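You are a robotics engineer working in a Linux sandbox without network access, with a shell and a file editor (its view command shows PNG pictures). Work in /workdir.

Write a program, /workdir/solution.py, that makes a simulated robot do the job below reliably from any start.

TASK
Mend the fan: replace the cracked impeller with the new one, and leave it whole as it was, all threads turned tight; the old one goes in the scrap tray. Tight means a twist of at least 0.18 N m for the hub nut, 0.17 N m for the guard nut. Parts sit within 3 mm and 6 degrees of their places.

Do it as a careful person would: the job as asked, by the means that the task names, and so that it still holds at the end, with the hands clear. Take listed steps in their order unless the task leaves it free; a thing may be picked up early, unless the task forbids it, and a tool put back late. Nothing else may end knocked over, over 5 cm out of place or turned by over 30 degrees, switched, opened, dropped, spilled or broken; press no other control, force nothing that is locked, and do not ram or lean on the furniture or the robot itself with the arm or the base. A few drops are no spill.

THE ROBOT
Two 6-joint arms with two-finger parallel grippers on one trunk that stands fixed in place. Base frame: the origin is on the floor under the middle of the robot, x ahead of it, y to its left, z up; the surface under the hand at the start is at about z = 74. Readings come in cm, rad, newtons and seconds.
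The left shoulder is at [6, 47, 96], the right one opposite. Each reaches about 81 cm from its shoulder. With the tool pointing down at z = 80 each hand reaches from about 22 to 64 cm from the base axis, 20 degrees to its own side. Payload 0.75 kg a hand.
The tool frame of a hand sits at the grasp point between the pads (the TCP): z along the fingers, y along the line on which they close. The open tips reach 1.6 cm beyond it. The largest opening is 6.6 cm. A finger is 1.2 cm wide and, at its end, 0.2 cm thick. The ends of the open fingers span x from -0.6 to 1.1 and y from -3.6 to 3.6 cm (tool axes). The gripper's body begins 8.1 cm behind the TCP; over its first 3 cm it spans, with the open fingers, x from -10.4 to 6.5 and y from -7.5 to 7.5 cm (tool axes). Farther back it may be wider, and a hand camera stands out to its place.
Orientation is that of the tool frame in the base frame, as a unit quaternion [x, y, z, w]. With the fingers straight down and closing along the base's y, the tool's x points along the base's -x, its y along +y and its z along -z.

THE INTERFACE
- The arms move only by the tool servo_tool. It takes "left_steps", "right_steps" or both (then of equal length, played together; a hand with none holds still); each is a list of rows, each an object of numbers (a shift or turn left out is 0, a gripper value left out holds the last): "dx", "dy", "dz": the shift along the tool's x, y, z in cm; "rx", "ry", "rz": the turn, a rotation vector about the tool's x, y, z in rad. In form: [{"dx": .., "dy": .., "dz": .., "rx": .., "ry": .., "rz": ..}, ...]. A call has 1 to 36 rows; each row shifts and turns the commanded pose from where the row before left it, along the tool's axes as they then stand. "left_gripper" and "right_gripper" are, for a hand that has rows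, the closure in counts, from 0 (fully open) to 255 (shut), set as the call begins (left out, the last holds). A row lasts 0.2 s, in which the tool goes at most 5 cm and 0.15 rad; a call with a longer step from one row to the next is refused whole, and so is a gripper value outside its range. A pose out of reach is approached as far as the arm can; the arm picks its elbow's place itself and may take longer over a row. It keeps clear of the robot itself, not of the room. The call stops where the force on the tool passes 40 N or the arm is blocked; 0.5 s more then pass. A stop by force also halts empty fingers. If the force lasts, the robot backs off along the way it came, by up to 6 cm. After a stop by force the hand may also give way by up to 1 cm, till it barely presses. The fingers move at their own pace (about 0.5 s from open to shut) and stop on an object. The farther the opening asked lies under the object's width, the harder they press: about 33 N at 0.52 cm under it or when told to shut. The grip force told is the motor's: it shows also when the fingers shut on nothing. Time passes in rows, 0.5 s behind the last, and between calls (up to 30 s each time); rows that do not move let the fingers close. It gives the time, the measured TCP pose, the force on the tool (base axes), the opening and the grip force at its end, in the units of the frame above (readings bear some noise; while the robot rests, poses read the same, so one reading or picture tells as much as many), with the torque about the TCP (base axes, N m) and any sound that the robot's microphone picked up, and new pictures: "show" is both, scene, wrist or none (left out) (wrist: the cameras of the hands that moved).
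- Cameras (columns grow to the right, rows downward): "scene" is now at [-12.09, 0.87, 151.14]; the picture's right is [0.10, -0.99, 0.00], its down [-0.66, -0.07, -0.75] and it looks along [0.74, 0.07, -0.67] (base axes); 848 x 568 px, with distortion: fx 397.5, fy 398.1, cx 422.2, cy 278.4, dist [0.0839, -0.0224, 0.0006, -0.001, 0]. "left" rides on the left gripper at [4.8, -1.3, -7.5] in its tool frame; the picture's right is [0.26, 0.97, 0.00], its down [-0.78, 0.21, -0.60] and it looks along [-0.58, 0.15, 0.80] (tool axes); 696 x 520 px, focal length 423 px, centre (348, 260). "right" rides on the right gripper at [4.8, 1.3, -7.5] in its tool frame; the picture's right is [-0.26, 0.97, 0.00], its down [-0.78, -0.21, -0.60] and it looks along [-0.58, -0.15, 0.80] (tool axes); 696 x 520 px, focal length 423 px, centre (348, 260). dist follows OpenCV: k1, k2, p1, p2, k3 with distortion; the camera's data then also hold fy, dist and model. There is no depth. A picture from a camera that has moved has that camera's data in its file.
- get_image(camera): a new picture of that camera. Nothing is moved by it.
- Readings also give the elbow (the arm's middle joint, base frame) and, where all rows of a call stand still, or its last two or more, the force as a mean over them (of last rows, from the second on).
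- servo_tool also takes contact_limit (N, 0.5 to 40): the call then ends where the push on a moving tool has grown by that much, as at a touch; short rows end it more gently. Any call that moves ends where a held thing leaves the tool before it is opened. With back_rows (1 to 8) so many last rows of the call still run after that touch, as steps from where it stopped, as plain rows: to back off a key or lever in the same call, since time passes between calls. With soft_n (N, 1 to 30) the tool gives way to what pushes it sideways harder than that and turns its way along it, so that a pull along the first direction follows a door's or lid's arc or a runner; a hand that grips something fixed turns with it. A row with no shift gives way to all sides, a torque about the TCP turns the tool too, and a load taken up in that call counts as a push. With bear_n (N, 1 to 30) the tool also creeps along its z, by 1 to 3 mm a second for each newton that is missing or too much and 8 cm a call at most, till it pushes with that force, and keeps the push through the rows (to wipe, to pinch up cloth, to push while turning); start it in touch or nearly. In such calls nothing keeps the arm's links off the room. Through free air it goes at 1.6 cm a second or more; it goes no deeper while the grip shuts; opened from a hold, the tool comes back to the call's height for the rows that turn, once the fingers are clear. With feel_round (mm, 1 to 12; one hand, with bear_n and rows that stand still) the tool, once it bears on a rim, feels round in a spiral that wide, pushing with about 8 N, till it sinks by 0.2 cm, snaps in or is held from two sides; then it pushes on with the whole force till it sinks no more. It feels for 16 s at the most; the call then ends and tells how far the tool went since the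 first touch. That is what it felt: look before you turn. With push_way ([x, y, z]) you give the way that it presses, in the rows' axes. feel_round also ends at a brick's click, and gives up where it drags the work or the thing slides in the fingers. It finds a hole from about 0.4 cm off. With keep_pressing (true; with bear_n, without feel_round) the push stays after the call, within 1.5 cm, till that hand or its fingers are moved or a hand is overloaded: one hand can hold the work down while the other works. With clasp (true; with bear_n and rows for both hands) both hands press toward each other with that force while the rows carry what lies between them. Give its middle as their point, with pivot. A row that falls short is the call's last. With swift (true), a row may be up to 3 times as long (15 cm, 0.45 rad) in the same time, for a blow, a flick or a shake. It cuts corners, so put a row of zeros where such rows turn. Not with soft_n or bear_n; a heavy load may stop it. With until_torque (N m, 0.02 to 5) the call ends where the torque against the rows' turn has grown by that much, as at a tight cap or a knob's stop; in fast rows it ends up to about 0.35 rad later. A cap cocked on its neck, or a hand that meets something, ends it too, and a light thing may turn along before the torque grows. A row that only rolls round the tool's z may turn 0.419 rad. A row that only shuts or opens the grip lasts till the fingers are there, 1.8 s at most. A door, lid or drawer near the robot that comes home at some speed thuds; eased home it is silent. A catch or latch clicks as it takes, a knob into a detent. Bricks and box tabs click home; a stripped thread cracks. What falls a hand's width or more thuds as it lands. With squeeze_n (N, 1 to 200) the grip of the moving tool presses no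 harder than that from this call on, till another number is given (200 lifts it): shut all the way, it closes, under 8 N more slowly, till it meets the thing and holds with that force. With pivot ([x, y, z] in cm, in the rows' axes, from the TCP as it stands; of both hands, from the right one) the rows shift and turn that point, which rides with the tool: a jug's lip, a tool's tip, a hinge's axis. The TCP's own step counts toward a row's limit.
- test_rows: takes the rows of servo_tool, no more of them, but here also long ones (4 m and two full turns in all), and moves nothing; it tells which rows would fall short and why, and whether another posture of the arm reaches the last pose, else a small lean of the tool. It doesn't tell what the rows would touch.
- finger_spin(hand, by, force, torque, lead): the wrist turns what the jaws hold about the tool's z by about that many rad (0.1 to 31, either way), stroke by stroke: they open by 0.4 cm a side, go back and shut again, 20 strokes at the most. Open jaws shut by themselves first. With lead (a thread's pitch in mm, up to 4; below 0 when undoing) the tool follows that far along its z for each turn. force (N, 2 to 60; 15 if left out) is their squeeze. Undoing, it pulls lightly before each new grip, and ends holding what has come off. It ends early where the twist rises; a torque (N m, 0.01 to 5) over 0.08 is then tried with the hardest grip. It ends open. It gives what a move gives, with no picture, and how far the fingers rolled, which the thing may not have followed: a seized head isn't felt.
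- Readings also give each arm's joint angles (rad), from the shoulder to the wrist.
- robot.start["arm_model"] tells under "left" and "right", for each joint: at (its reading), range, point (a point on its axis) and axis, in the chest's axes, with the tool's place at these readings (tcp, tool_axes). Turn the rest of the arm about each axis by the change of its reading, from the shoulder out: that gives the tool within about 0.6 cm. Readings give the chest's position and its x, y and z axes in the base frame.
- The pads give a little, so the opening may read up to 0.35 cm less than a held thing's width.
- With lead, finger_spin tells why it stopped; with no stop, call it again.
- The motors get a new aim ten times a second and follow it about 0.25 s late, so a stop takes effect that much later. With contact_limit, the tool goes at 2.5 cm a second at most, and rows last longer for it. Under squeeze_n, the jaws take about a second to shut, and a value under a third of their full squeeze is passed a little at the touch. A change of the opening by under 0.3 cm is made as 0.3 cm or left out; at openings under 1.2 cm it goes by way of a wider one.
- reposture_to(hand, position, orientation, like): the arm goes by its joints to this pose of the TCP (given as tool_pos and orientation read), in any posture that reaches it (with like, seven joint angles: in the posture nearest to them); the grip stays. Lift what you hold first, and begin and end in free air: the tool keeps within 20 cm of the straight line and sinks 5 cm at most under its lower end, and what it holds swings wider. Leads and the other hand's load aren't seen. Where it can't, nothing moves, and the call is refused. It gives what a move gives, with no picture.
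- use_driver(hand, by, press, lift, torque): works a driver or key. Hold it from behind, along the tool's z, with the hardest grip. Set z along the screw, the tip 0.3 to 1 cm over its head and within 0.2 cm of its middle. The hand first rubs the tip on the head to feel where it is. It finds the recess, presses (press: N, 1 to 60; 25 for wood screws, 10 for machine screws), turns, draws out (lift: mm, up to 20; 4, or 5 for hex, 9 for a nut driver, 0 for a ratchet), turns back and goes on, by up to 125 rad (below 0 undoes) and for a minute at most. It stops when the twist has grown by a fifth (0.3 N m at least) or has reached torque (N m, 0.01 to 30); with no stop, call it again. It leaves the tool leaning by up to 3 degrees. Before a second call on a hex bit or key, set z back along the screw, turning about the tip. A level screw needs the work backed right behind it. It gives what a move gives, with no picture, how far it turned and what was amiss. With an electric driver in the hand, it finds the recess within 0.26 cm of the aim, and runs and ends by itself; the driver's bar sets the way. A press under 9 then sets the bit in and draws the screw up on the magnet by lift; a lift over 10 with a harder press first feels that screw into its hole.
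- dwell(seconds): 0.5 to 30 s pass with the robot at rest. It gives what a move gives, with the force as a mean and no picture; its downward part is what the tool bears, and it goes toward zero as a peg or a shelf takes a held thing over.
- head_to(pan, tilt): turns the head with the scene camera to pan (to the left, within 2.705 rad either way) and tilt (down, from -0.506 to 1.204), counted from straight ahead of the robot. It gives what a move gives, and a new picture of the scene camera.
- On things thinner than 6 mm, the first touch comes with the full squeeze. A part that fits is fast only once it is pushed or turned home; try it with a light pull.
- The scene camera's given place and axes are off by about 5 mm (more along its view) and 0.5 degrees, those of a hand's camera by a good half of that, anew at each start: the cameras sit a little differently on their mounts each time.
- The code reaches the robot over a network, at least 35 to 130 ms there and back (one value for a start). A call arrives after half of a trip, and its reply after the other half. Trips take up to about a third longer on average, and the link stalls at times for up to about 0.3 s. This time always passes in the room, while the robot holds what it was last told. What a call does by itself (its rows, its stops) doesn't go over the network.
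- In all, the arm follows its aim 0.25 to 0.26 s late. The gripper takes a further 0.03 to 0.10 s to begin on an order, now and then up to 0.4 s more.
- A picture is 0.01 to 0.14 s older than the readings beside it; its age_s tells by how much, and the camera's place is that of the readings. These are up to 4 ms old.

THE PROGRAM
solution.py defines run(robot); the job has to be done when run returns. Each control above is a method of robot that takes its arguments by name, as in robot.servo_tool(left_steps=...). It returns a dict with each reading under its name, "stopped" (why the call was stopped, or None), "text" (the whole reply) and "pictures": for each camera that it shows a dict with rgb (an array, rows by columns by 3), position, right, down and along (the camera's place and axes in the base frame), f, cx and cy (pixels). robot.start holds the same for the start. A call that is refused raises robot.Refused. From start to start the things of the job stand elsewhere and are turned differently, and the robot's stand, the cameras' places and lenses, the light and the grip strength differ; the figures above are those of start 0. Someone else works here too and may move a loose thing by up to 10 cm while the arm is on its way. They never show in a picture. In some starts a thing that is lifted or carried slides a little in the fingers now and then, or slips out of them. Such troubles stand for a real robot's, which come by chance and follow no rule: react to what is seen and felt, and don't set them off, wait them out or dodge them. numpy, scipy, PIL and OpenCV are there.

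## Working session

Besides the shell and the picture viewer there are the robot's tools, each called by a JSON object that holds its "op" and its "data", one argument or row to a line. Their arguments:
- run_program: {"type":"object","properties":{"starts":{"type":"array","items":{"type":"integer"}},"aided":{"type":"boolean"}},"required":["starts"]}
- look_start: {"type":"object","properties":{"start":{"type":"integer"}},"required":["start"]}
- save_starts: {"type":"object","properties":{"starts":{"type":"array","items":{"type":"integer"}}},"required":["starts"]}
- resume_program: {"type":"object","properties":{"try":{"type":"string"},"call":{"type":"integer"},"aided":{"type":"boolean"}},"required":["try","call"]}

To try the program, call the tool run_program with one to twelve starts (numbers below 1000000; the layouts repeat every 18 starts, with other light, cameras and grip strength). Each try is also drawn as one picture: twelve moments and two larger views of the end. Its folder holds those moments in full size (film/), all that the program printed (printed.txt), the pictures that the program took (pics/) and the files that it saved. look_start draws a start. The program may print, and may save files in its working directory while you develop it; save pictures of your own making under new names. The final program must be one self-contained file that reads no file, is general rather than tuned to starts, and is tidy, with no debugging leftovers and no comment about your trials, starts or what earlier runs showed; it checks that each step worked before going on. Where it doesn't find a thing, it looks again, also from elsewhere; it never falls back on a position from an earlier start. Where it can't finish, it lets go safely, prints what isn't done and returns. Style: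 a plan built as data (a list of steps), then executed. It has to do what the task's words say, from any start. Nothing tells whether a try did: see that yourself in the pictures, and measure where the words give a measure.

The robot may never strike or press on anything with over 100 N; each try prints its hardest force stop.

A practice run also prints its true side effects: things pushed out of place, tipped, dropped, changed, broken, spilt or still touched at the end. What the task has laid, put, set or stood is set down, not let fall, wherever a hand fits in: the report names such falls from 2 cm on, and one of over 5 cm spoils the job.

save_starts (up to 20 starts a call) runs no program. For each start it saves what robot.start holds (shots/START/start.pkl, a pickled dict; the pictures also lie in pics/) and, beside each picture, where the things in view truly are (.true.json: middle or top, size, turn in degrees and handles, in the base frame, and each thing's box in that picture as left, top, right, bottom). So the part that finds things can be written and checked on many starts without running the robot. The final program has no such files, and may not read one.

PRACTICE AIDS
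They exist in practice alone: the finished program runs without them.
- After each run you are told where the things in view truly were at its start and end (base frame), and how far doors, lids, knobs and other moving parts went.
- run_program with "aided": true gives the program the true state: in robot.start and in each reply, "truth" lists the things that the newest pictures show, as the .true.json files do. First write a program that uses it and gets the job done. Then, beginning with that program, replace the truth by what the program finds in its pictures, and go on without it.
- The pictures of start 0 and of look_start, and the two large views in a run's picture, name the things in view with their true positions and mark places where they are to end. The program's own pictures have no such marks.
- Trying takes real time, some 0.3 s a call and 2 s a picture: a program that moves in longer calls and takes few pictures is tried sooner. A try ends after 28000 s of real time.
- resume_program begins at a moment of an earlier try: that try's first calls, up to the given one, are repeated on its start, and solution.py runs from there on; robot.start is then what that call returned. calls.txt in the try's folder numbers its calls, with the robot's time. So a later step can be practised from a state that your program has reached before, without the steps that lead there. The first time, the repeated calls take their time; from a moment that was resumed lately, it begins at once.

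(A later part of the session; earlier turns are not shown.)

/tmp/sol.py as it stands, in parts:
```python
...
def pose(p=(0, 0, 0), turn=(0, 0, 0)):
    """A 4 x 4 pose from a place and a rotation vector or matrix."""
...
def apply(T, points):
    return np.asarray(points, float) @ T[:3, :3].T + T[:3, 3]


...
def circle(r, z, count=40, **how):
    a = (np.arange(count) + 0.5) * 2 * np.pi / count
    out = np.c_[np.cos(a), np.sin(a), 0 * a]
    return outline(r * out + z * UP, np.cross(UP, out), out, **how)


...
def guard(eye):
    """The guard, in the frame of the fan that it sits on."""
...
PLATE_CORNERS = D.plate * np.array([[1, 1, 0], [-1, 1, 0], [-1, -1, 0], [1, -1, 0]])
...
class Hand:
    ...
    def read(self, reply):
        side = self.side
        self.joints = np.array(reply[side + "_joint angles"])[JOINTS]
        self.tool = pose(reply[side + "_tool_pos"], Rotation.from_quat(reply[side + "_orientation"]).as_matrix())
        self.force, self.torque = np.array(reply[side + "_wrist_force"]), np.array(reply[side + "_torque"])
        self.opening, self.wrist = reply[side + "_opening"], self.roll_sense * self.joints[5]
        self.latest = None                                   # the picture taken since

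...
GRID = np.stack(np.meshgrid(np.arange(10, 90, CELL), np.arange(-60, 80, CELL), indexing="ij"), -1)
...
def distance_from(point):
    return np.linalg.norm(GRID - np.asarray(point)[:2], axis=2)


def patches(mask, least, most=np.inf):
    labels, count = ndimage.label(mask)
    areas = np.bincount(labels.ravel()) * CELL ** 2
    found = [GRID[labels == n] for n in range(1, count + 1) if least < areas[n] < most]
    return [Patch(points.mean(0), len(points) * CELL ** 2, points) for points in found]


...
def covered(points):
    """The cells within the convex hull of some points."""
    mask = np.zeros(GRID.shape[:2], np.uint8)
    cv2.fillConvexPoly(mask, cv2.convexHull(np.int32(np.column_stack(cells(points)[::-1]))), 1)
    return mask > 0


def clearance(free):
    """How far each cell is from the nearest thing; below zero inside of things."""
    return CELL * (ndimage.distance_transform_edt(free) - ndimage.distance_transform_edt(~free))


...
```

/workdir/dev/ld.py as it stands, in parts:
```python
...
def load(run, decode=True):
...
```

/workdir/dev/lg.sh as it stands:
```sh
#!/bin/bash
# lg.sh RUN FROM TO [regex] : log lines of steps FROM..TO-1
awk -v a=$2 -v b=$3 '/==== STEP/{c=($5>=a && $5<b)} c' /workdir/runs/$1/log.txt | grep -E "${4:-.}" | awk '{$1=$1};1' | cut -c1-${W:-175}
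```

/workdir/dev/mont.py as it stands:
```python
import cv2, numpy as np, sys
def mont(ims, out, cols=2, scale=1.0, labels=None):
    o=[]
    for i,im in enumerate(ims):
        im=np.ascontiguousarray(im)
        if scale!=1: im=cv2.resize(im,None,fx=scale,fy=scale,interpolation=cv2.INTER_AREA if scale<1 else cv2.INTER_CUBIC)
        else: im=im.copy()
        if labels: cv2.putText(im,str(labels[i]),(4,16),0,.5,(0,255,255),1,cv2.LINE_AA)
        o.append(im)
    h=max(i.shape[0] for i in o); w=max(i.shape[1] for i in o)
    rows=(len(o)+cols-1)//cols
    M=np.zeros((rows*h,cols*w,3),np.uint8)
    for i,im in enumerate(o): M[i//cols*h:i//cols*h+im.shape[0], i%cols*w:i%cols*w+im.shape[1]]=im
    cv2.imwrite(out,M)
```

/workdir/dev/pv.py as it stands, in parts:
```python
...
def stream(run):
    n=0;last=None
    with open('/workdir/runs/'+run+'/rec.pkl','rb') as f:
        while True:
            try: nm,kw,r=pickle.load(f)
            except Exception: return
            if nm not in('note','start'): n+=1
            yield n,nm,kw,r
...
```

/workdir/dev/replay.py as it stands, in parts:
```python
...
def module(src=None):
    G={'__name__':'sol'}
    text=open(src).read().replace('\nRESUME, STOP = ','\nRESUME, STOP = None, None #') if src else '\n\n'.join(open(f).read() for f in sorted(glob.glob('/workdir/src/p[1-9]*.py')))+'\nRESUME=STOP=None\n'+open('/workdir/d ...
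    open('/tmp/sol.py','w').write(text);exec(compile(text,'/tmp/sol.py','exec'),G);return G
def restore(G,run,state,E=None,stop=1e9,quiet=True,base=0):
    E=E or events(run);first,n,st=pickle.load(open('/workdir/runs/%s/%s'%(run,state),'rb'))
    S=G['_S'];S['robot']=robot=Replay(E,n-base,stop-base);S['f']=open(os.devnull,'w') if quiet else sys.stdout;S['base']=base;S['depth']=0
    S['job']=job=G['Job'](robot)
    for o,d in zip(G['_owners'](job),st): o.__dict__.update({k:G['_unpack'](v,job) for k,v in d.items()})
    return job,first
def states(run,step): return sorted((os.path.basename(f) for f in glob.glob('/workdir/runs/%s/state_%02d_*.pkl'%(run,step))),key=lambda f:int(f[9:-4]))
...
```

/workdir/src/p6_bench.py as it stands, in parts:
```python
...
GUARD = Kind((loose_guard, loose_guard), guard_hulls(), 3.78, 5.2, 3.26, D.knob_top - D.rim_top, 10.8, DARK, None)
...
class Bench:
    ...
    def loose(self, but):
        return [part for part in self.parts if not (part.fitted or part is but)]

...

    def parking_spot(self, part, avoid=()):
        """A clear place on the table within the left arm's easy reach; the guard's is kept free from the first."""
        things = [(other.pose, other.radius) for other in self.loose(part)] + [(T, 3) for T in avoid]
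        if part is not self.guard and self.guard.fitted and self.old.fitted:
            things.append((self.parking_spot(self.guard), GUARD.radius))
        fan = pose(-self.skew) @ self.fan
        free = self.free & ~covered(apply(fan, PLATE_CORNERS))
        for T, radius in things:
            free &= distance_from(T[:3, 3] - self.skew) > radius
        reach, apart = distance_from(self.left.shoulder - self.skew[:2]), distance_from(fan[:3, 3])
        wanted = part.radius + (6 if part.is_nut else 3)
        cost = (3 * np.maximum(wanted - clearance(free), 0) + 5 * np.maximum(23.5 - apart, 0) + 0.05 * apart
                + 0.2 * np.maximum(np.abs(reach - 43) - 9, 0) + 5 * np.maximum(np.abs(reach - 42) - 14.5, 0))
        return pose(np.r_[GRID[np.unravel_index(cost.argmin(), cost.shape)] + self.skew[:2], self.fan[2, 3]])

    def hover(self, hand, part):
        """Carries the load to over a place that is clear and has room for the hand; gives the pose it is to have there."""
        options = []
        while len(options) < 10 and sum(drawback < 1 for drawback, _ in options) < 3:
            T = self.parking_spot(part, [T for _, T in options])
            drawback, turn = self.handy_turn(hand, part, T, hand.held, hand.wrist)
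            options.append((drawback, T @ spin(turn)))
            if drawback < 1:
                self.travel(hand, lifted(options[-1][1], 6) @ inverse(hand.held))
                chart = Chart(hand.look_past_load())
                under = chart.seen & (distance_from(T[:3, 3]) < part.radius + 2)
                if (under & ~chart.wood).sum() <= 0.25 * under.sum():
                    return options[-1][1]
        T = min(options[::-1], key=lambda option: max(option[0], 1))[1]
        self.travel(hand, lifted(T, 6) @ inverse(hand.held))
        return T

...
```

View /workdir/runs/059_start50/film.png

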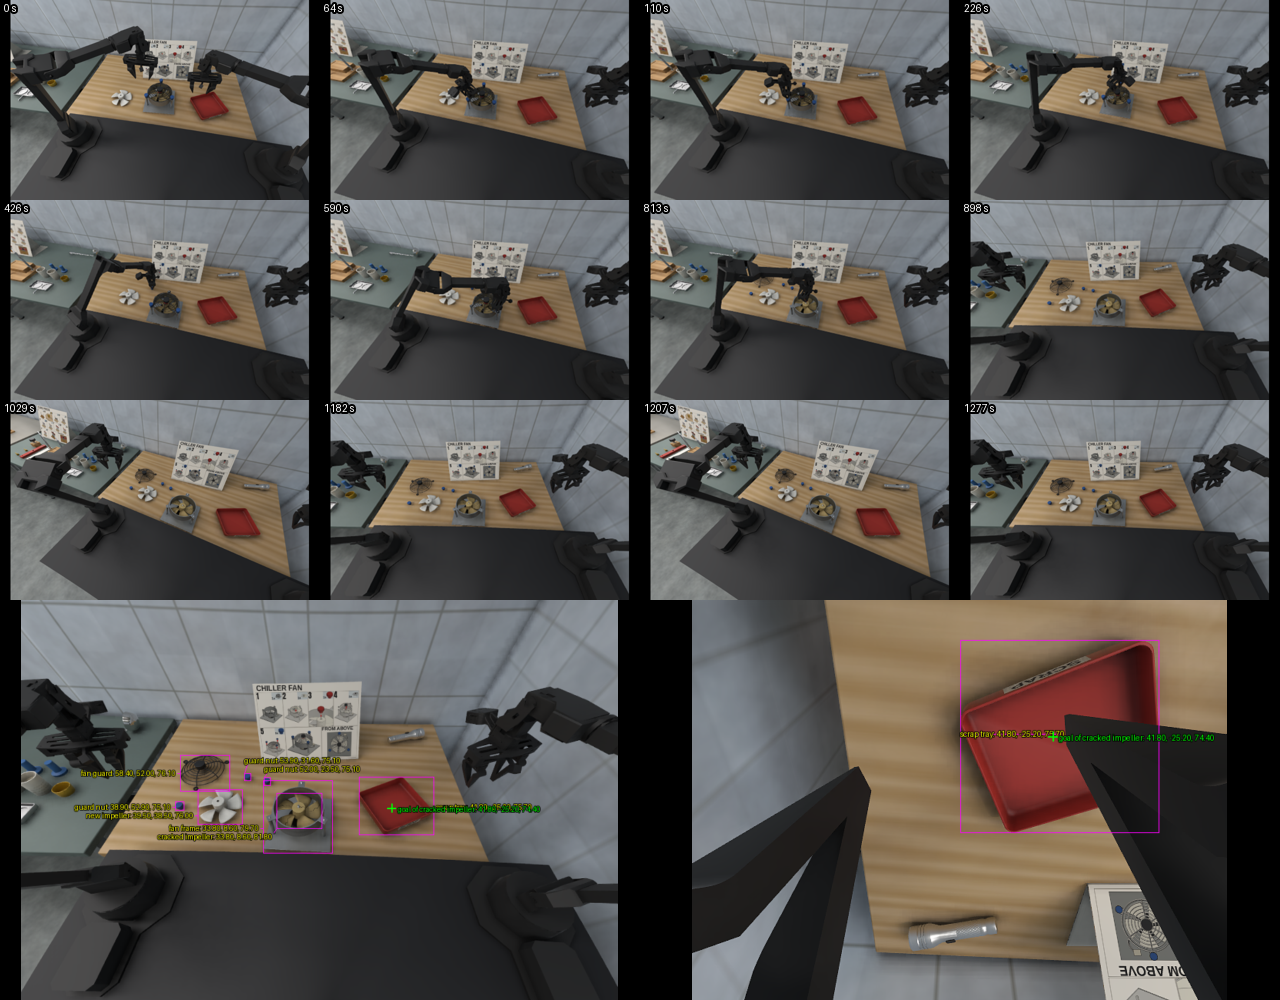

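```bash
cd /workdir && cp -r src src_059 && cat dev/replay.py | head -60; cat dev/gm.py | head -30
```

```text
"""offline replay of a recorded try from one of its checkpoints, with the code in src/"""
import sys,os,glob,pickle,cv2,numpy as np
sys.path.insert(0,'/workdir/dev')
from pv import stream
from mont import mont
class Diverged(BaseException): pass
def events(run):
    return [(n,nm,kw,r) for n,nm,kw,r in stream(run) if nm!='note']
def decode(r):
    r=dict(r)
    if r.get('pictures'): r['pictures']={c:dict(p,rgb=cv2.imdecode(p['rgb'],1)) for c,p in r['pictures'].items()}
    return r
class Replay:
    class Refused(Exception): pass
    def __init__(s,E,n,stop=1e9):
        s.E,s.n,s.stop=E,n,stop;s.start=decode(E[0][3]);s.truth=None
        if len(s.start.get('pictures') or {})<3: s.start['pictures']={c:p for e in E[1:4] for c,p in decode(e[3])['pictures'].items()}
    def note(s,*a): pass
    def __getattr__(s,name):
        def call(**kw):
            if s.n+1>=len(s.E) or s.E[s.n+1][1]!=name or s.n>=s.stop: raise Diverged('call %d: %s'%(s.n+1,name))
            s.n+=1;r=decode(s.E[s.n][3])
            if r.get('pictures'): s.truth=r.get('truth')
            return r
        return call
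def module(src=None):
    G={'__name__':'sol'}
    text=open(src).read().replace('\nRESUME, STOP = ','\nRESUME, STOP = None, None #') if src else '\n\n'.join(open(f).read() for f in sorted(glob.glob('/workdir/src/p[1-9]*.py')))+'\nRESUME=STOP=None\n'+open('/workdir/dev/wrap.py').read()
    open('/tmp/sol.py','w').write(text);exec(compile(text,'/tmp/sol.py','exec'),G);return G
def restore(G,run,state,E=None,stop=1e9,quiet=True,base=0):
    E=E or events(run);first,n,st=pickle.load(open('/workdir/runs/%s/%s'%(run,state),'rb'))
    S=G['_S'];S['robot']=robot=Replay(E,n-base,stop-base);S['f']=open(os.devnull,'w') if quiet else sys.stdout;S['base']=base;S['depth']=0
    S['job']=job=G['Job'](robot)
    for o,d in zip(G['_owners'](job),st): o.__dict__.update({k:G['_unpack'](v,job) for k,v in d.items()})
    return job,first
def states(run,step): return sorted((os.path.basename(f) for f in glob.glob('/workdir/runs/%s/state_%02d_*.pkl'%(run,step))),key=lambda f:int(f[9:-4]))
def do(G,job,i):
    t,step,*a=G['PLAN'][i]
    try: getattr(job,step.__name__)(*a)
    except (Diverged,G['Trouble']) as e: return e
def draw(v,items,k=1,g=0.7,crop=None):
    im=cv2.resize((255*(v.rgb[:,:,::-1]/255.)**g).astype(np.uint8),None,fx=k,fy=k,interpolation=cv2.INTER_CUBIC)
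    for n,(shape,T) in enumerate(items):
        for u in v.trace(shape,T)[1]: cv2.circle(im,tuple(np.round(((u+.5)*k-.5)*8).astype(int)),7,[(0,255,0),(0,255,255),(255,0,255)][n%3],-1,cv2.LINE_AA,3)
    if crop: im=im[int(crop[0]*k):int(crop[1]*k),int(crop[2]*k):int(crop[3]*k)]
    return im
"""offline: guard offset relative to the nuts in recorded pictures"""
import sys,re,pickle,glob; sys.path.insert(0,'/workdir/dev')
import numpy as np, cv2
exec(''.join(open(f).read()+'\n' for f in sorted(glob.glob('/workdir/src/p[1-6]*.py'))))
from pv import stream
np.set_printoptions(precision=3,suppress=True,linewidth=200)
def pics(run, want, base=0):
    last=None
    for n,nm,kw,r in stream(run):
        if nm=='get_image' and 'left' in r.get('pictures',{}): last=r['pictures']['left']
        if nm=='note' and last is not None and want(n+base,kw[1]):
            p=dict(last,rgb=cv2.imdecode(last['rgb'],1)); v=View(p,kw[2]); mask_fingers(v,kw[3],kw[4]); yield n+base,kw[1],v
def fanlog(run):
    out={}
    for l in open('/workdir/runs/%s/log.txt'%run):
        m=re.search(r'#(\d+) +sight_fan.*n\d+ \[(.*?)\]@(\S+)',l)
        if m: out[int(m[1])]=pose([float(x) for x in m[2].split()],(0,0,np.radians(float(m[3]))))
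    return out
def offset(view, fan, slacks=(0,0,0)):
    nuts=together(*(mounted(post(k,D.nut_seat+s/3600),guard_nut) for k,s in enumerate(slacks)))
    fan=refine([(view,together(plate,guard,nuts))],fan,FAN_DOUBT,(12,8,6,4,3,2,2)).pose
    g=refine([(view,guard)],fan,(.3,.3,1e-3,1e-5,1e-5,.03),(4,3,2,2))
    ts=[]
    for k,s in enumerate(slacks):
        T=fan@post(k,D.nut_seat+s/3600)
        f=refine([(view,guard_nut)],T,(.3,.3,1e-3,1e-5,1e-5,1e-5),(4,3,2,2))
        d=(inverse(f.pose)@g.pose@post(k))[:2,3]
        ts.append(d if f.count>20 and f.support>.6 else d*np.nan)
    return np.array(ts),g.support
if __name__=='__main__':
```

```bash
cd /workdir && cat src/p3_shapes.py | sed -n 1,189p | cut -c1-190
```

```text
# ---------------------------------------------------------------- the parts, each upright on its own foot (cm)

class D:
    post_r = 9.9
    plate, plate_top = 10.95, 0.7
    nut_r, nut_neck, nut_head, nut_top, nut_seat, ridges = 1.22, 0.78, 1.05, 2.15, 10.6, 18
    ring_r = [3.0, 4.1, 5.2, 6.3, 7.4, 8.4]
    ring_z = [12.82, 12.82, 12.71, 12.375, 11.73, 10.64]
    wire, spoke = 0.14, 0.195
    knob_r, knob_foot, knob_top = 1.97, 12.48, 14.26
    rim_in, rim_out, rim_top = 8.112, 8.427, 10.14
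    lug_half, lug_end = 1.06, 10.77
    stud_r, stud_face, stud_top = 0.3, 0.205, 11.35
    hub_nut_r, hub_nut_neck, hub_nut_head, hub_nut_top, hub_seat = 1.474, 0.78, 1.08, 2.11, 9.91
    hub_r, hub_top, hub_foot, shaft_top = 2.15, 4.1, 5.8, 10.88
    hub_face, hub_side, bore = 1.953, 3.9, 0.437
    blade_r = [2.6, 5.0, 7.4, 7.37, 7.37, 7.37, 7.37, 6.4, 5.2]
    blade_a = [-0.177, -0.059, 0.0, -0.22, -0.44, -0.66, -0.889, -0.952, -1.022]
    blade_z = [2.07, 1.97, 1.89, 1.69, 1.32, 0.99, 0.65, 0.61, 0.54]
    eyelet_r, eyelet_top = 0.9, 10.56
    tray_x, tray_y, tray_floor, tray_belly, tray_top = 9.95, 9.2, 0.4, 1.3, 3.45


def post(k, z=0.0):
    return spin(k * THIRD) @ pose((D.post_r, 0, z))


def mounted(T, shape):
    back = inverse(T)
    return lambda eye: placed(T, shape(apply(back, eye)))


def together(*shapes):
    return lambda eye: joined([shape(eye) for shape in shapes])


def guard_nut(eye):
    return drum(eye, D.nut_r, D.nut_head, D.nut_top, 36, kind=BLUE, weight=2.0)


def hub_nut(eye):
    return drum(eye, D.hub_nut_r, D.hub_nut_head, D.hub_nut_top, 40, kind=RED, weight=2.0)


def stack(drums, kind):
    """The silhouette, from any side, of two cylinders (radius, bottom, top) on one axis."""
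    def shape(eye):
        parts = []
        for (r, bottom, top), other in zip(drums, drums[::-1]):
            edges = []
            for z, sense in ((bottom, -1), (top, 1)):
                rim = circle(r, z, 40, kind=kind)
                edges.append(only(rim._replace(outward=rim.outward + sense * UP), (rim.outward @ eye > r) != (sense * (eye[2] - z) > 0)))
                out = spin(np.arctan2(eye[1], eye[0]) + sense * np.arccos(r / max(r, length(eye[:2]))))[:3, 0]
                edges.append(line(r * out + bottom * UP, r * out + top * UP, 4, outward=out, kind=kind))
            edges = joined(edges)
            rays = edges.points[:, None] + np.linspace(-3, 3, 61)[:, None] * (edges.points - eye)[:, None] / length(eye)
            beyond = np.max([np.linalg.norm(rays[..., :2], axis=2) - other[0], other[1] - rays[..., 2], rays[..., 2] - other[2]], 0)
            parts.append(only(edges, beyond.min(1) > 0.03))
        return joined(parts)
    return shape


fallen_guard_nut = stack(((D.nut_r, D.nut_head, D.nut_top), (D.nut_neck, 0, D.nut_head)), BLUE)
fallen_hub_nut = stack(((D.hub_nut_r, D.hub_nut_head, D.hub_nut_top), (D.hub_nut_neck, 0, D.hub_nut_head)), RED)


def hub(eye):
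    face, side = circle(D.hub_face, D.hub_top, 36), circle(D.hub_r, D.hub_side, 36)
    return joined([face, only(side, side.outward @ eye > 0), circle(D.bore, D.hub_top, 16, kind=DARK, weight=2.0)])


def blade_corners():
    return np.c_[D.blade_r * np.cos(D.blade_a), D.blade_r * np.sin(D.blade_a), D.blade_z]


def blades(eye):
    corners = blade_corners()
    blade = joined([line(a, b, 5) for a, b in zip(corners, corners[1:])])
    edges = joined([placed(spin(k * 2 * np.pi / 5), blade) for k in range(5)])
    return only(edges, ~behind(eye, edges.points, D.hub_r + 0.1, 0, D.hub_top))


impeller = together(hub, blades)


def lug(eye):
    """A lug and its stud, in the frame of their post."""
    root, end = D.rim_out + 0.15 - D.post_r, D.lug_end - D.post_r
    corners = [(x, side * D.lug_half, D.rim_top) for x, side in ((root, -1), (end, -1), (end, 1), (root, 1))]
    return joined([line(a, b, 10) for a, b in zip(corners, corners[1:])] + [circle(D.stud_face, D.stud_top, 12)])


def frame(eye):
    rim = [circle(D.rim_out, D.rim_top, 90), circle(D.rim_in, D.rim_top, 90)]
    return joined(rim + [placed(post(k), lug(eye)) for k in range(3)] + [plate(eye)])


def slab(eye, halves, foot, top, corner, kind):
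    """The silhouette of a flat box without its corners, seen from above."""
    sides = []
    for k in range(4):
        x, y = halves[k % 2], halves[1 - k % 2] - corner
        side = placed(spin(k * np.pi / 2), line((x, -y, top), (x, y, top), 36, outward=np.array([1, 0, 0]), kind=kind))
        if side.outward[0] @ eye > x:
            side.points[:, 2] = foot
        sides.append(side)
    return joined(sides)


def plate(eye):
    edges = slab(eye, (D.plate, D.plate), 0, D.plate_top, 0, BLUE)
    return only(edges, ~behind(eye, edges.points, 8.8, 5, 11.5))


def tray(eye):
    return slab(eye, (D.tray_x, D.tray_y), D.tray_belly, D.tray_top, 1.5, RED)


def guard(eye):
    """The guard, in the frame of the fan that it sits on."""
    parts = [circle(r, z, int(10 * r), radius=D.wire, kind=DARK) for r, z in zip(D.ring_r, D.ring_z)]
    bends = np.c_[D.ring_r, np.zeros(6), D.ring_z]
    spoke = joined([line(a + 0.25 * (b - a), a + 0.75 * (b - a), 3, radius=D.spoke, kind=DARK) for a, b in zip(bends, bends[1:])])
    wires = joined(parts + [placed(spin(k * np.pi / 3), spoke) for k in range(6)])
    wires = only(wires, ~behind(eye, wires.points, D.knob_r + 0.2, D.knob_foot, D.knob_top))
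    return joined([wires, drum(eye, D.knob_r, D.knob_foot, D.knob_top, 40)])


def eyelet(eye):
    rim = drum(eye, D.eyelet_r, D.rim_top, D.eyelet_top, 24, kind=DARK, weight=2.0)
    return only(rim, rim.outward[:, 0] > -0.9)


def stud(eye):
    """A stud that stands out of its eyelet, with what shows of the lug."""
    edges = lug(eye)
    edges = only(edges, ~behind(eye, edges.points, D.eyelet_r + 0.15, D.rim_top, D.eyelet_top))
    shoulder = circle(D.stud_r, D.stud_top - 0.1, 16, kind=WHITE, weight=2.0)
    across = np.cross(UP, eye) / length(eye[:2])
    sides = [line(D.stud_r * out + 10.8 * UP, D.stud_r * out + 11.2 * UP, 4, outward=out, kind=WHITE, weight=2.0)
             for out in (across, -across)]
    return joined([edges, only(shoulder, shoulder.outward @ eye < 0)] + sides)


GUARD_SEAT = pose((0, 0, D.rim_top))
loose_guard = mounted(inverse(GUARD_SEAT), together(guard, *(mounted(post(k), eyelet) for k in range(3))))


def knurl(view, T):
    """By how much a guard nut at pose T has to be turned for its ridges to meet those in the picture; None if they don't show."""
    def far_rim(eye):
        rim = circle(D.nut_r, D.nut_top - 0.05, 180, kind=BLUE)
        return only(rim, rim.outward @ eye < -0.15 * length(eye[:2]))

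    offset, clear, _, _ = view.match(far_rim, T, 5)
    if clear.sum() < 25:
        return None
    out = view.trace(far_rim, T)[0].outward @ T[:3, :3]
    around = np.arctan2(out[:, 1], out[:, 0])
    waves = np.array([wave(n * around) for n in (D.ridges, 1, 2) for wave in (np.cos, np.sin)] + [np.ones(len(out))]).T
    weight = clear
    for _ in range(3):
        parts = np.linalg.lstsq(waves * weight[:, None], offset * weight, rcond=None)[0]
        weight = clear / (1 + ((offset - waves @ parts) / 0.8) ** 2)
    return np.arctan2(parts[1], parts[0]) / D.ridges if length(parts[:2]) > 0.3 else None


# Groups of points whose convex hulls cover a part, to mask it out of a picture while it is held.

def rings(r, *heights):
    return np.concatenate([circle(r, z, 16).points for z in heights])


def guard_hulls():
    hulls = [rings(D.knob_r, D.knob_foot, D.knob_top)] + [apply(post(k), rings(D.eyelet_r, D.rim_top, D.eyelet_top)) for k in range(3)]
    bends = np.c_[[D.knob_r] + D.ring_r, np.zeros(7), D.ring_z[:1] + D.ring_z]
    wires = [circle(r, z, 30).points[np.arange(-1, 30)] for r, z in zip(D.ring_r, D.ring_z)]
    for wire in wires + [apply(spin(k * np.pi / 3), bends) for k in range(6)]:
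        hulls += list(np.stack([wire[1:], wire[:-1]], 1))
    return [hull - D.rim_top * UP for hull in hulls]


NUT_HULLS = [np.r_[rings(D.nut_r, D.nut_head, D.nut_top), rings(D.nut_neck, 0)]]
HUB_NUT_HULLS = [np.r_[rings(D.hub_nut_r, D.hub_nut_head, D.hub_nut_top), rings(D.hub_nut_neck, 0)]]
IMPELLER_HULLS = [rings(D.hub_r, 0, D.hub_top)] + [apply(spin(k * 2 * np.pi / 5), np.r_[blade_corners(), [[1.6, -1.5, 0.3], [2.1, -0.3, 2.1]]])
                                                   for k in range(5)]
PLATE_CORNERS = D.plate * np.array([[1, 1, 0], [-1, 1, 0], [-1, -1, 0], [1, -1, 0]])
FAN_HULLS = [PLATE_CORNERS, np.r_[rings(9.2, 0, 12), rings(3, D.knob_top)]] + [apply(post(k), rings(1.4, 0, 13)) for k in range(3)]
```

```bash
cd /workdir && python3 - <<'EOF'
import re
p='src/p6_bench.py'; s=open(p).read()
old=s[s.index('    def parking_spot('):s.index('    def hover(')]
new='''    def parking_spot(self, part, avoid=()):
        """A clear place within the left arm's easy reach, for a nut far from the table's edges; the guard's is kept free from the first."""
        things = [(other.pose, other.radius) for other in self.loose(part)] + [(T, 3) for T in avoid]
        if part is not self.guard and self.guard.fitted and self.old.fitted:
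            things.append((self.parking_spot(self.guard), GUARD.radius))
        fan = pose(-self.skew) @ self.fan
        free = self.free & ~covered(apply(fan, PLATE_CORNERS))
        for T, radius in things:
            free &= distance_from(T[:3, 3] - self.skew) > radius
        reach, apart = distance_from(self.left.shoulder - self.skew[:2]), distance_from(fan[:3, 3])
        inland = clearance(covered(max(patches(self.free, 100), key=lambda patch: patch.area).points))
        cost = (3 * np.maximum(part.radius + (4.3 if part.is_nut else 3) - clearance(free), 0) + 5 * np.maximum(23.5 - apart, 0) + 0.05 * apart
                + 0.2 * np.maximum(np.abs(reach - 43) - 9, 0) + 5 * np.maximum(np.abs(reach - 42) - 14.5, 0)
                + 0.15 * np.maximum(20 - inland, 0) * part.is_nut)
        return pose(np.r_[GRID[np.unravel_index(cost.argmin(), cost.shape)] + self.skew[:2], self.fan[2, 3]])

'''
s=s.replace(old,new); open(p,'w').write(s)
EOF
cat > dev/ps.py <<'EOF'
import sys; sys.path.insert(0,'/workdir/dev')
from replay import *
G=module(); ims=[]
for run in sorted(os.listdir('/workdir/runs')):
    if not run.startswith('059_'): continue
    first,n,st=pickle.load(open('/workdir/runs/%s/%s'%(run,states(run,8)[0]),'rb'))
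    import itertools
    E=[(a,b,c,d) for a,b,c,d in itertools.islice(stream(run),4) if b!='note']
    job,_=restore(G,run,states(run,8)[0],E)
    out=[]; im=np.dstack([job.free*120+60]*3).astype(np.uint8)
    for part in job.nuts+[job.guard,job.hub_nut]:
        T=job.parking_spot(part); part.pose=T; part.fitted=False; out.append('%d,%d'%tuple(T[:2,3]))
        c=G['cells'](T[:3,3]-job.skew); cv2.circle(im,(int(c[1]),int(c[0])),int(part.radius*4),(0,0,255) if part is job.hub_nut else (255,0,0),2)
    c=G['cells'](job.fan[:3,3]-job.skew); cv2.circle(im,(int(c[1]),int(c[0])),44,(0,255,0),2)
    print(run[4:],*out); ims.append(cv2.resize(im[::-1,::-1],None,fx=.6,fy=.6))
cv2.imwrite('/workdir/v/a.png',np.vstack([np.hstack(ims[i:i+3]) for i in range(0,12,3)]))
EOF
python3 dev/ps.py
```

```text
start37 51,23 53,29 53,36 37,33 51,42
start39 49,25 55,39 53,46 37,61 51,52
start40 52,25 55,31 57,37 57,54 41,51
start42 52,26 56,31 40,48 57,48 42,55
start43 41,30 39,37 35,32 57,24 39,52
start44 39,46 57,44 36,60 47,31 34,41
start48 46,30 44,36 33,56 49,57 34,64
start49 42,34 39,40 48,31 37,59 55,57
start50 47,26 52,21 54,28 57,51 53,34
start52 37,33 55,48 55,20 39,53 62,46
start53 40,35 45,58 56,58 58,26 39,54
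start54 36,35 59,50 38,55 58,28 55,56
```

View /workdir/v/a.png

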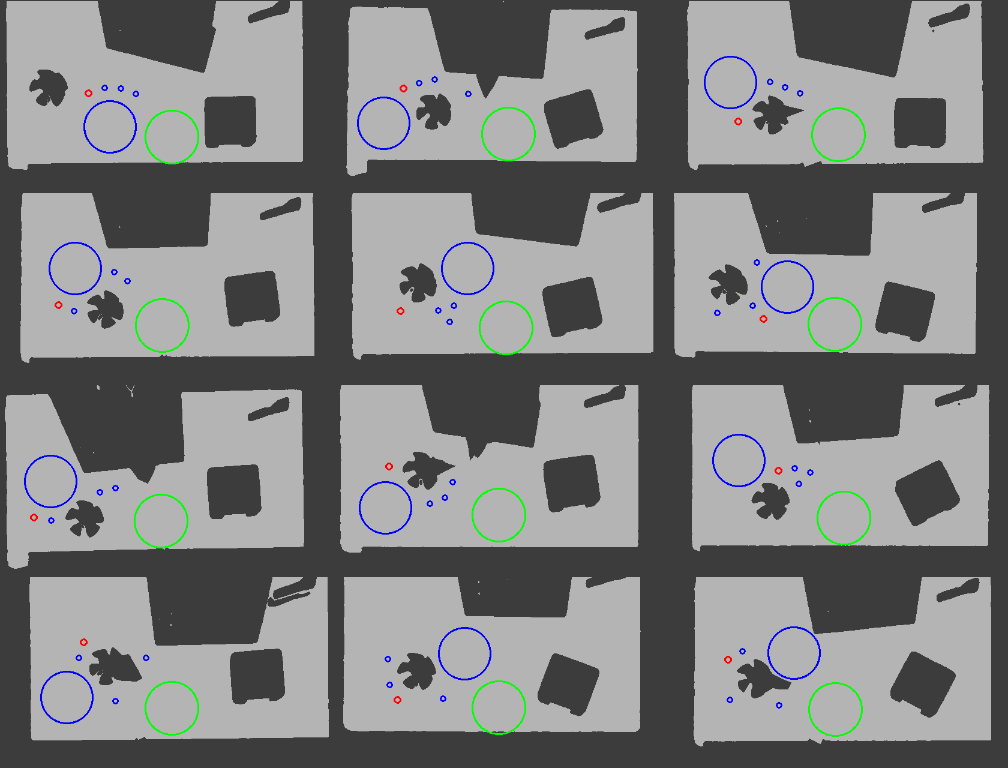

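```bash
cd /workdir && W=210 dev/lg.sh 059_start39 8 10 | sed -n '/slipped/,$p' | grep -vE 'suspects|handy_turn|parking_spot' | head -75; grep -n "def hand_points" -A16 src/p2_vision.py
```

```text
423.4 #331 !! lower Trouble('the guard nut slipped out of the fingers')
423.4 #331 back_off False
427.2 #334 find_fan L
433.2 #335 travel L [ 32.48 8.64 101.88]@125 93.63 3.20 = p [ 32.45 8.99 101.66] F [-2.2 2.7 -0.7] w 3.20
433.2 #336 sight_fan L 72 turns=(-0.08,0,0.08) lifts=(-1,0,1) = sup 0.73 n366 [32.49 9.46 73.85]@3 tilt 1.6 true [32.8, 8.4] y0.0 t0
433.2 #336 ==== STEP 8 take off guard nut 1
433.2 #336 take_off_nut 0
433.2 #336 unscrew guard nut0
433.2 #336 park guard nut0
433.2 #336 take L guard nut0
433.2 #336 hunt L guard nut0
438.5 #337 travel L [44.62 52.58 96.97]@125 93.35 6.60 = p [44.47 52.66 97.08] F [-2.8 -1.1 -0.3] w 6.59
438.5 #338 inspect L guard nut0 [63.17 45.44 74. ]@0
440.7 #339 travel L [57.5 50.23 84.03]@125 93.35 6.60 = p [57.93 50.47 84.88] F [0.8 0.1 1.2] w 6.59
447.2 #341 travel L [51.41 31.6 98.47]@-145 93.35 6.60 = p [51.28 31.82 97.37] F [-0.4 0.6 -1.7] w 6.59
447.2 #342 = [63.82 47.45 73.5 ]@52 axis [-0.43 -0.9 -0. ]
447.2 #342 choose_grip L guard nut0
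447.2 #342 = [63.82 47.45 73.5 ]@52 ang 2266 slack 2266 headerr 174 true [64.1, 44.6, 75.2] y148.0 t93 axis [-0.43 -0.9 -0. ] hold (array([0.94, 0.25, 0.23]), array([ 0.13, -0.31, -0.94]))
447.2 #342 = [63.82 47.45 73.5 ]@52 ang 2266 slack 2266 headerr 174 true [64.1, 44.6, 75.2] y148.0 t93 axis [-0.43 -0.9 -0. ] hold (array([0.94, 0.25, 0.23]), array([ 0.13, -0.31, -0.94]))
455.0 #343 travel L [62.16 48.13 80.17]@61 93.35 4.00 = p [62.61 48.21 80.82] F [ 1. -0.4 0.6] w 4.02
455.0 #344 sight L guard nut0 75 (0) (-1,0,1) (1,1,1,0.05,0.05,0.10) = sup 0.95 n63 [64.46 45.09 74.94]@-99 ang 2266 slack 2266 headerr 23 true [64.1, 44.6, 75.2] y148.0 t93 off [-0.56 1.32 6.76]
455.0 #344 pick L guard nut0 -2.80 None 7.00
455.0 #344 centre L guard nut0 3.75 0.20 -2.80 None
458.4 #345 settle L [63.24 44.83 78.41]@57 0.20 = miss [-0.08 -0.06 0.05] lag [0.09 0.1 0.17]
458.4 #346 sight L guard nut0 = sup 0.86 n63 [64.46 45.18 74.94]@-116 ang 2266 slack 2266 headerr 6 true [64.1, 44.6, 75.2] y148.0 t93 off [ 1.59 -0.09 3.24]
458.4 #346 centre L guard nut0 1.25 0.12 -2.80 None
464.6 #348 settle L [63.52 44.12 76.09]@58 0.12 = miss [-0.12 -0.13 -0.17] lag [-0.25 -0.17 -0.2 ]
464.6 #349 sight L guard nut0 = sup 0.84 n62 [64.52 45.22 74.93]@-116 ang 2266 slack 2266 headerr 6 true [64.1, 44.6, 75.2] y148.0 t93 off [ 1.56 -0.05 1.02]
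470.7 #351 settle L [63.6 44.14 76.08]@58 0.12 = miss [ 0.08 0.08 -0.19] lag [-0.07 -0. -0.6 ]
470.7 #352 sight L guard nut0 = sup 0.85 n62 [64.51 45.22 74.92]@-117 ang 2266 slack 2266 headerr 5 true [64.1, 44.6, 75.2] y148.0 t93 off [ 1.8 -0.03 0.96]
476.9 #354 settle L [63.59 44.16 76.08]@58 0.12 = miss [-0.01 0.1 -0.2 ] lag [-0.06 0.19 -1. ]
476.9 #355 sight L guard nut0 = sup 0.87 n62 [64.57 45.21 74.91]@-117 ang 2266 slack 2266 headerr 5 true [64.1, 44.6, 75.2] y148.0 t93 off [ 1.78 -0.04 0.98]
483.1 #357 settle L [63.64 44.15 76.06]@58 0.12 = miss [ 0.04 0.1 -0.2 ] lag [ 0.03 0.39 -1.4 ]
483.1 #358 sight L guard nut0 = sup 0.85 n62 [64.57 45.23 74.91]@-117 ang 2266 slack 2266 headerr 5 true [64.1, 44.6, 75.2] y148.0 t93 off [ 1.81 -0.08 0.95]
484.3 #359 lift L guard nut0 7.00 1.00 15
492.6 #366 pull L 7.00 1.00 15 [0. 0. 1.] = False p [63.11 44.26 80.1 ] F [ 0.2 -0.4 -1.4] w 2.30
492.6 #366 right_load L
492.6 #366 = True
492.6 #366 set_down L guard nut0
492.6 #366 hover L guard nut0
496.5 #367 travel L [57.02 43.18 82.31]@60 93.35 None = p [57.44 43.24 81.39] F [ 0.6 -1. 1.1] w 2.30
502.1 #375 lower L 5.50 0.30 6 = True p [57.23 43.27 76.42] F [-7.7 0.1 8.9] w 2.30
502.1 #375 let_go L
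504.8 #377 hunt L guard nut0
507.8 #378 travel L [52.76 58.05 96.97]@90 93.35 6.60 = p [53. 58.12 94.71] F [ 3.9 0.9 -0.1] w 6.59
507.8 #379 inspect L guard nut0 [57.12 43.54 74. ]@0
509.8 #380 travel L [55.2 50.72 84.03]@90 93.35 6.60 = p [55.6 51.01 83.2 ] F [0.9 0.5 0.4] w 6.59
515.1 #382 travel L [46.48 40.72 88.84]@180 93.35 6.60 = p [46.67 41.12 87.89] F [0.9 0.1 1.9] w 6.59
515.1 #383 = [57.55 45.27 73.72]@-125 axis [-0.52 -0.77 0.37]
515.1 #383 choose_grip L guard nut0
515.1 #383 = [57.55 45.27 73.72]@-125 ang 2266 slack 2266 headerr -8 true [57.1, 43.6, 75.1] y153.0 t68 axis [-0.52 -0.77 0.37] hold (array([ 0.72, -0. , -0.7 ]), array([ 0.21, 0.31, -0.93]))
515.1 #383 = [57.55 45.27 73.72]@-125 ang 2266 slack 2266 headerr -8 true [57.1, 43.6, 75.1] y153.0 t68 axis [-0.52 -0.77 0.37] hold (array([ 0.72, -0. , -0.7 ]), array([ 0.21, 0.31, -0.93]))
515.1 #383 take L guard nut0
521.3 #384 travel L [55.16 41.76 80.98]@56 93.35 4.00 = p [55.51 42.21 79.98] F [0.8 0.8 1.1] w 4.02
521.3 #385 sight L guard nut0 75 (0) (-1,0,1) (1,1,1,0.05,0.05,0.10) = sup 0.87 n63 [57.65 44.99 74.44]@-124 ang 2266 slack 2266 headerr -7 true [57.1, 43.6, 75.1] y153.0 t68 off [1. 0.19 6.48]
521.3 #385 pick L guard nut0 -2.80 None 7.00
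521.3 #385 centre L guard nut0 3.75 0.20 -2.80 None
527.5 #387 settle L [55.99 42.5 78.52]@56 0.20 = miss [ 0.16 -0.14 0.35] lag [ 0.09 -0.18 0.46]
527.5 #388 sight L guard nut0 = sup 0.84 n63 [57.69 44.96 74.45]@-125 ang 2266 slack 2266 headerr -8 true [57.1, 43.6, 75.1] y153.0 t68 off [1.32 0.31 4.56]
533.7 #390 settle L [55.99 42.48 78.53]@56 0.20 = miss [ 0.12 0.1 -0.06] lag [0.08 0.1 0.46]
533.7 #391 sight L guard nut0 = sup 0.87 n63 [57.66 44.95 74.44]@-124 ang 2266 slack 2266 headerr -7 true [57.1, 43.6, 75.1] y153.0 t68 off [1.29 0.04 5.03]
533.7 #391 centre L guard nut0 1.25 0.12 -2.80 None
539.8 #393 settle L [56.53 43.26 76.22]@56 0.12 = miss [-0.04 0. -0.02] lag [-0.18 0.07 0.07]
539.8 #394 sight L guard nut0 = sup 0.85 n63 [57.76 44.91 74.46]@-123 ang 2266 slack 2266 headerr -6 true [57.1, 43.6, 75.1] y153.0 t68 off [1.19 0.06 2.43]
546.0 #396 settle L [56.7 43.23 76.29]@57 0.12 = miss [-0.21 0.06 -0.01] lag [-0.24 0.06 0.11]
546.0 #397 sight L guard nut0 = sup 0.86 n63 [57.73 44.83 74.43]@-123 ang 2266 slack 2266 headerr -6 true [57.1, 43.6, 75.1] y153.0 t68 off [ 1.03 -0.21 2.41]
552.1 #399 settle L [56.68 43.16 76.27]@57 0.12 = miss [0.06 0.02 0.23] lag [-0.04 0.01 0.46]
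552.1 #400 sight L guard nut0 = sup 0.71 n63 [57.75 44.83 74.43]@-124 ang 2266 slack 2266 headerr -7 true [57.1, 43.6, 75.1] y153.0 t68 off [1.33 0.04 2.22]
555.3 #401 settle L [56.64 43.2 76.28]@56 0.12 = miss [0.05 0.04 0.01] lag [0.01 0.05 0.47]
555.3 #402 sight L guard nut0 = sup 0.86 n63 [57.73 44.85 74.39]@-123 ang 2266 slack 2266 headerr -6 true [57.1, 43.6, 75.1] y153.0 t68 off [1.24 0.01 2.48]
556.4 #403 lift L guard nut0 7.00 1.00 15
563.4 #409 REPLY stopped in row 3 (left hand): the held thing left the tool; the commanded pose is now the measured one ['stopped in row 3 (left hand): the held thing left the tool; the commanded pose is now th
563.4 #409 !! pull Trouble('the guard nut slipped out of the fingers')
563.4 #409 back_off False
566.9 #412 find_fan L
270:def hand_points(opening):
271-    """Points on the outside of the fingers, the gripper's body and the wrist."""
272-    points = [corner + back * way for front, rear_tip, thickness, outer, rear in finger_edges(opening) for back in (0, 1, 2, 4, 6, 8)
273-              for corner, way in ((front + thickness, outer), (rear_tip, rear))]
274-    body = product(np.linspace(-10.4, 6.5, 7), np.linspace(-7.5, 7.5, 6), (-8.1, -11))
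275-    return np.array(points + list(body) + list(product((-5, 0, 5), (-5, 0, 5), (-15, -20))))
```

```bash
cd /workdir && W=230 dev/lg.sh 059_start39 8 10 | awk '$1>566 && $1<700' | grep -vE 'suspects|handy_turn|parking_spot|find_fan|sight_fan|take_off|unscrew|park |centre' | head -42; sed -n 245,269p src/p2_vision.py
```

```text
571.7 #413 travel L [ 32.49 9.46 101.6 ]@125 93.35 3.20 = p [ 32.48 9.91 101.71] F [-2. 2.7 -1. ] w 3.20
571.7 #414 ==== STEP 8 take off guard nut 1
571.7 #414 take L guard nut0
571.7 #414 hunt L guard nut0
576.9 #415 travel L [45.29 55.25 96.97]@125 93.31 6.60 = p [44.93 55.17 97.25] F [-2.8 -0.2 -1. ] w 6.59
576.9 #416 inspect L guard nut0 [52.5 38.58 74. ]@0
579.3 #417 travel L [46.78 43.32 84.03]@125 93.31 6.60 = p [47.29 43.31 85.19] F [0.3 0.5 1.5] w 6.59
584.1 #419 travel L [57.23 44.3 84.03]@35 93.31 6.60 = p [57.33 44.26 85.45] F [-0.1 0.3 1.4] w 6.59
584.1 #420 = [51.7 36.85 74.78]@-97 axis [ 0.25 0.97 -0.01]
584.1 #420 choose_grip L guard nut0
584.1 #420 = [51.7 36.85 74.78]@-97 ang 2266 slack 2266 headerr 3 true [52.4, 38.5, 75.2] y170.0 t93 axis [ 0.25 0.97 -0.01] hold (array([ 0.64, 0. , -0.76]), array([-0.2 , -0.75, -0.63]))
584.1 #420 = [51.7 36.85 74.78]@-97 ang 2266 slack 2266 headerr 3 true [52.4, 38.5, 75.2] y170.0 t93 axis [ 0.25 0.97 -0.01] hold (array([ 0.64, 0. , -0.76]), array([-0.2 , -0.75, -0.63]))
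594.0 #422 travel L [53.53 43.81 79.31]@-105 93.31 4.00 = p [53.76 43.81 80.45] F [0.6 0.7 0.1] w 4.02
594.0 #423 sight L guard nut0 75 (0) (-1,0,1) (1,1,1,0.05,0.05,0.10) = sup 0.85 n62 [51.9 37.05 75.43]@-105 ang 2266 slack 2266 headerr -5 true [52.4, 38.5, 75.2] y170.0 t93 off [0.57 0.14 8.6 ]
594.0 #423 pick L guard nut0 -2.80 None 7.00
600.2 #425 settle L [53.22 41.54 77.59]@-107 0.20 = miss [-0.09 -0.07 -0.03] lag [-0.22 0.08 -0.09]
600.2 #426 sight L guard nut0 = sup 0.87 n62 [52.04 37.17 75.52]@-106 ang 2266 slack 2266 headerr -6 true [52.4, 38.5, 75.2] y170.0 t93 off [ 1.07 -0.05 4.96]
606.3 #428 settle L [52.82 39.74 76.13]@-107 0.12 = miss [-0.26 0.21 -0.81] lag [-0.73 0.51 -1.7 ]
606.3 #429 sight L guard nut0 = sup 0.78 n63 [52.1 37.24 75.54]@-105 ang 2266 slack 2266 headerr -5 true [52.4, 38.5, 75.2] y170.0 t93 off [0.3 0.29 2.83]
612.5 #431 settle L [52.83 39.83 76.14]@-106 0.12 = miss [-0.45 0.35 -0.82] lag [-1.62 1.21 -3.35]
612.5 #432 sight L guard nut0 = sup 0.84 n63 [52.14 37.21 75.54]@-105 ang 2266 slack 2266 headerr -5 true [52.4, 38.5, 75.2] y170.0 t93 off [0.29 0.49 2.85]
614.1 #433 REPLY stopped in row 5 (left hand): the force on the tool passed its limit at 41 N (the readings are from after the stop); the commanded pose is now the measured one ['stops so far: 1, the hardest at 41 N\nstopped in ro
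614.1 #433 !! settle Trouble('the left arm was stopped: stopped in row 5 (left hand): the force on the tool passed its limit at 41 N (the readings are from after the stop); the commanded pose is now the measured one')
614.1 #433 back_off True
615.5 #434 REPLY None ['stops so far: 1, the hardest at 41 N'] p [53.32 39.49 77.09] F [0.6 0.6 1.7] w 4.91
617.3 #435 REPLY None ['stops so far: 1, the hardest at 41 N'] p [53.17 39.42 82.34] F [ 4.1 0.4 -1.2] w 4.91
618.2 #436 REPLY None ['stops so far: 1, the hardest at 41 N'] p [ 29.88 -38.12 103.62] F [-0.5 0.3 0.3] w 5.11
622.8 #437 REPLY None ['stops so far: 1, the hardest at 41 N'] p [30.64 11.07 97.79] F [-2.2 2.5 0. ] w 3.20
622.8 #437 travel L [ 32.5 9.5 101.56]@125 93.31 3.20 = p [30.64 11.07 97.79] F [-2.2 2.5 0. ] w 3.20
622.8 #438 ==== STEP 8 take off guard nut 1
622.8 #438 take L guard nut0
629.6 #439 REPLY None ['stops so far: 1, the hardest at 41 N'] p [52.58 45.73 77.31] F [-8.8 -2.3 12.1] w 4.02
629.6 #439 travel L [54.2 44.49 79.45]@-106 93.33 4.00 = p [52.58 45.73 77.31] F [-8.8 -2.3 12.1] w 4.02
629.6 #440 sight L guard nut0 75 (0) (-1,0,1) (1,1,1,0.05,0.05,0.10) = sup 1.00 n30 [52.19 37.32 75.68]@-105 ang 2266 slack 2266 headerr -5 true [52.4, 38.5, 75.2] y170.0 t93 off [ 3.33 -1.81 7.69]
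629.6 #440 pick L guard nut0 -2.80 None 7.00
632.9 #441 REPLY None ['stops so far: 1, the hardest at 41 N'] p [53.06 45.45 76.51] F [-7.4 4.9 24.1] w 4.02
636.0 #442 REPLY None ['stops so far: 1, the hardest at 41 N'] p [53.04 40.65 77.05] F [-5.3 2.7 16.7] w 4.02
636.0 #442 settle L [53.5 41.84 77.79]@-106 0.20 = miss [0.46 1.19 0.74] lag [-0.73 -1.21 -1.33]
636.0 #443 sight L guard nut0 = sup 0.85 n63 [52.1 37.21 75.51]@-105 ang 2266 slack 2266 headerr -5 true [52.4, 38.5, 75.2] y170.0 t93 off [ 0.78 -0.15 3.8 ]
639.2 #444 REPLY None ['stops so far: 1, the hardest at 41 N'] p [52.96 40.7 77.21] F [-6.2 -0.9 11. ] w 4.02
642.2 #445 REPLY None ['stops so far: 1, the hardest at 41 N'] p [53.22 40.82 77.12] F [-0.2 -3. 7.5] w 4.02
642.2 #445 settle L [53.39 41.77 77.54]@-106 0.20 = miss [0.17 0.95 0.42] lag [-0.13 0.81 -0.59]


def finger_edges(opening):
    """For each finger: the two corners of its tip, and the directions in which its edges run back."""
    for side in (-1, 1):
        y = side * (opening / 2 - 0.01)
        yield (np.array([0.727, y, FINGER_TIP]), np.array([-0.251, y, FINGER_TIP]), np.array([0, side * 0.213, 0]),
               np.array([0.207, side * 0.419, -1]), np.array([-0.343, side * 0.092, -1]))


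def fingers(opening):
    parts = []
    for front, back, thickness, outer, rear in finger_edges(opening):
        parts += [line(front, back, 16), line(back + 0.1 * rear, back + 2 * rear, 25),
                  line(front + thickness + 0.1 * outer, front + thickness + 2 * outer, 25)]
    return lambda eye: joined(parts)


def mask_fingers(view, tool, opening):
    for front, back, thickness, outer, rear in finger_edges(opening):
        tips = view.project(apply(tool, [front + thickness, back, front]))
        farther = view.project(apply(tool, [front + thickness + outer, back + rear]))
        view.mask(np.r_[tips, tips[:2] + 40 * (farther - tips[:2])])
```

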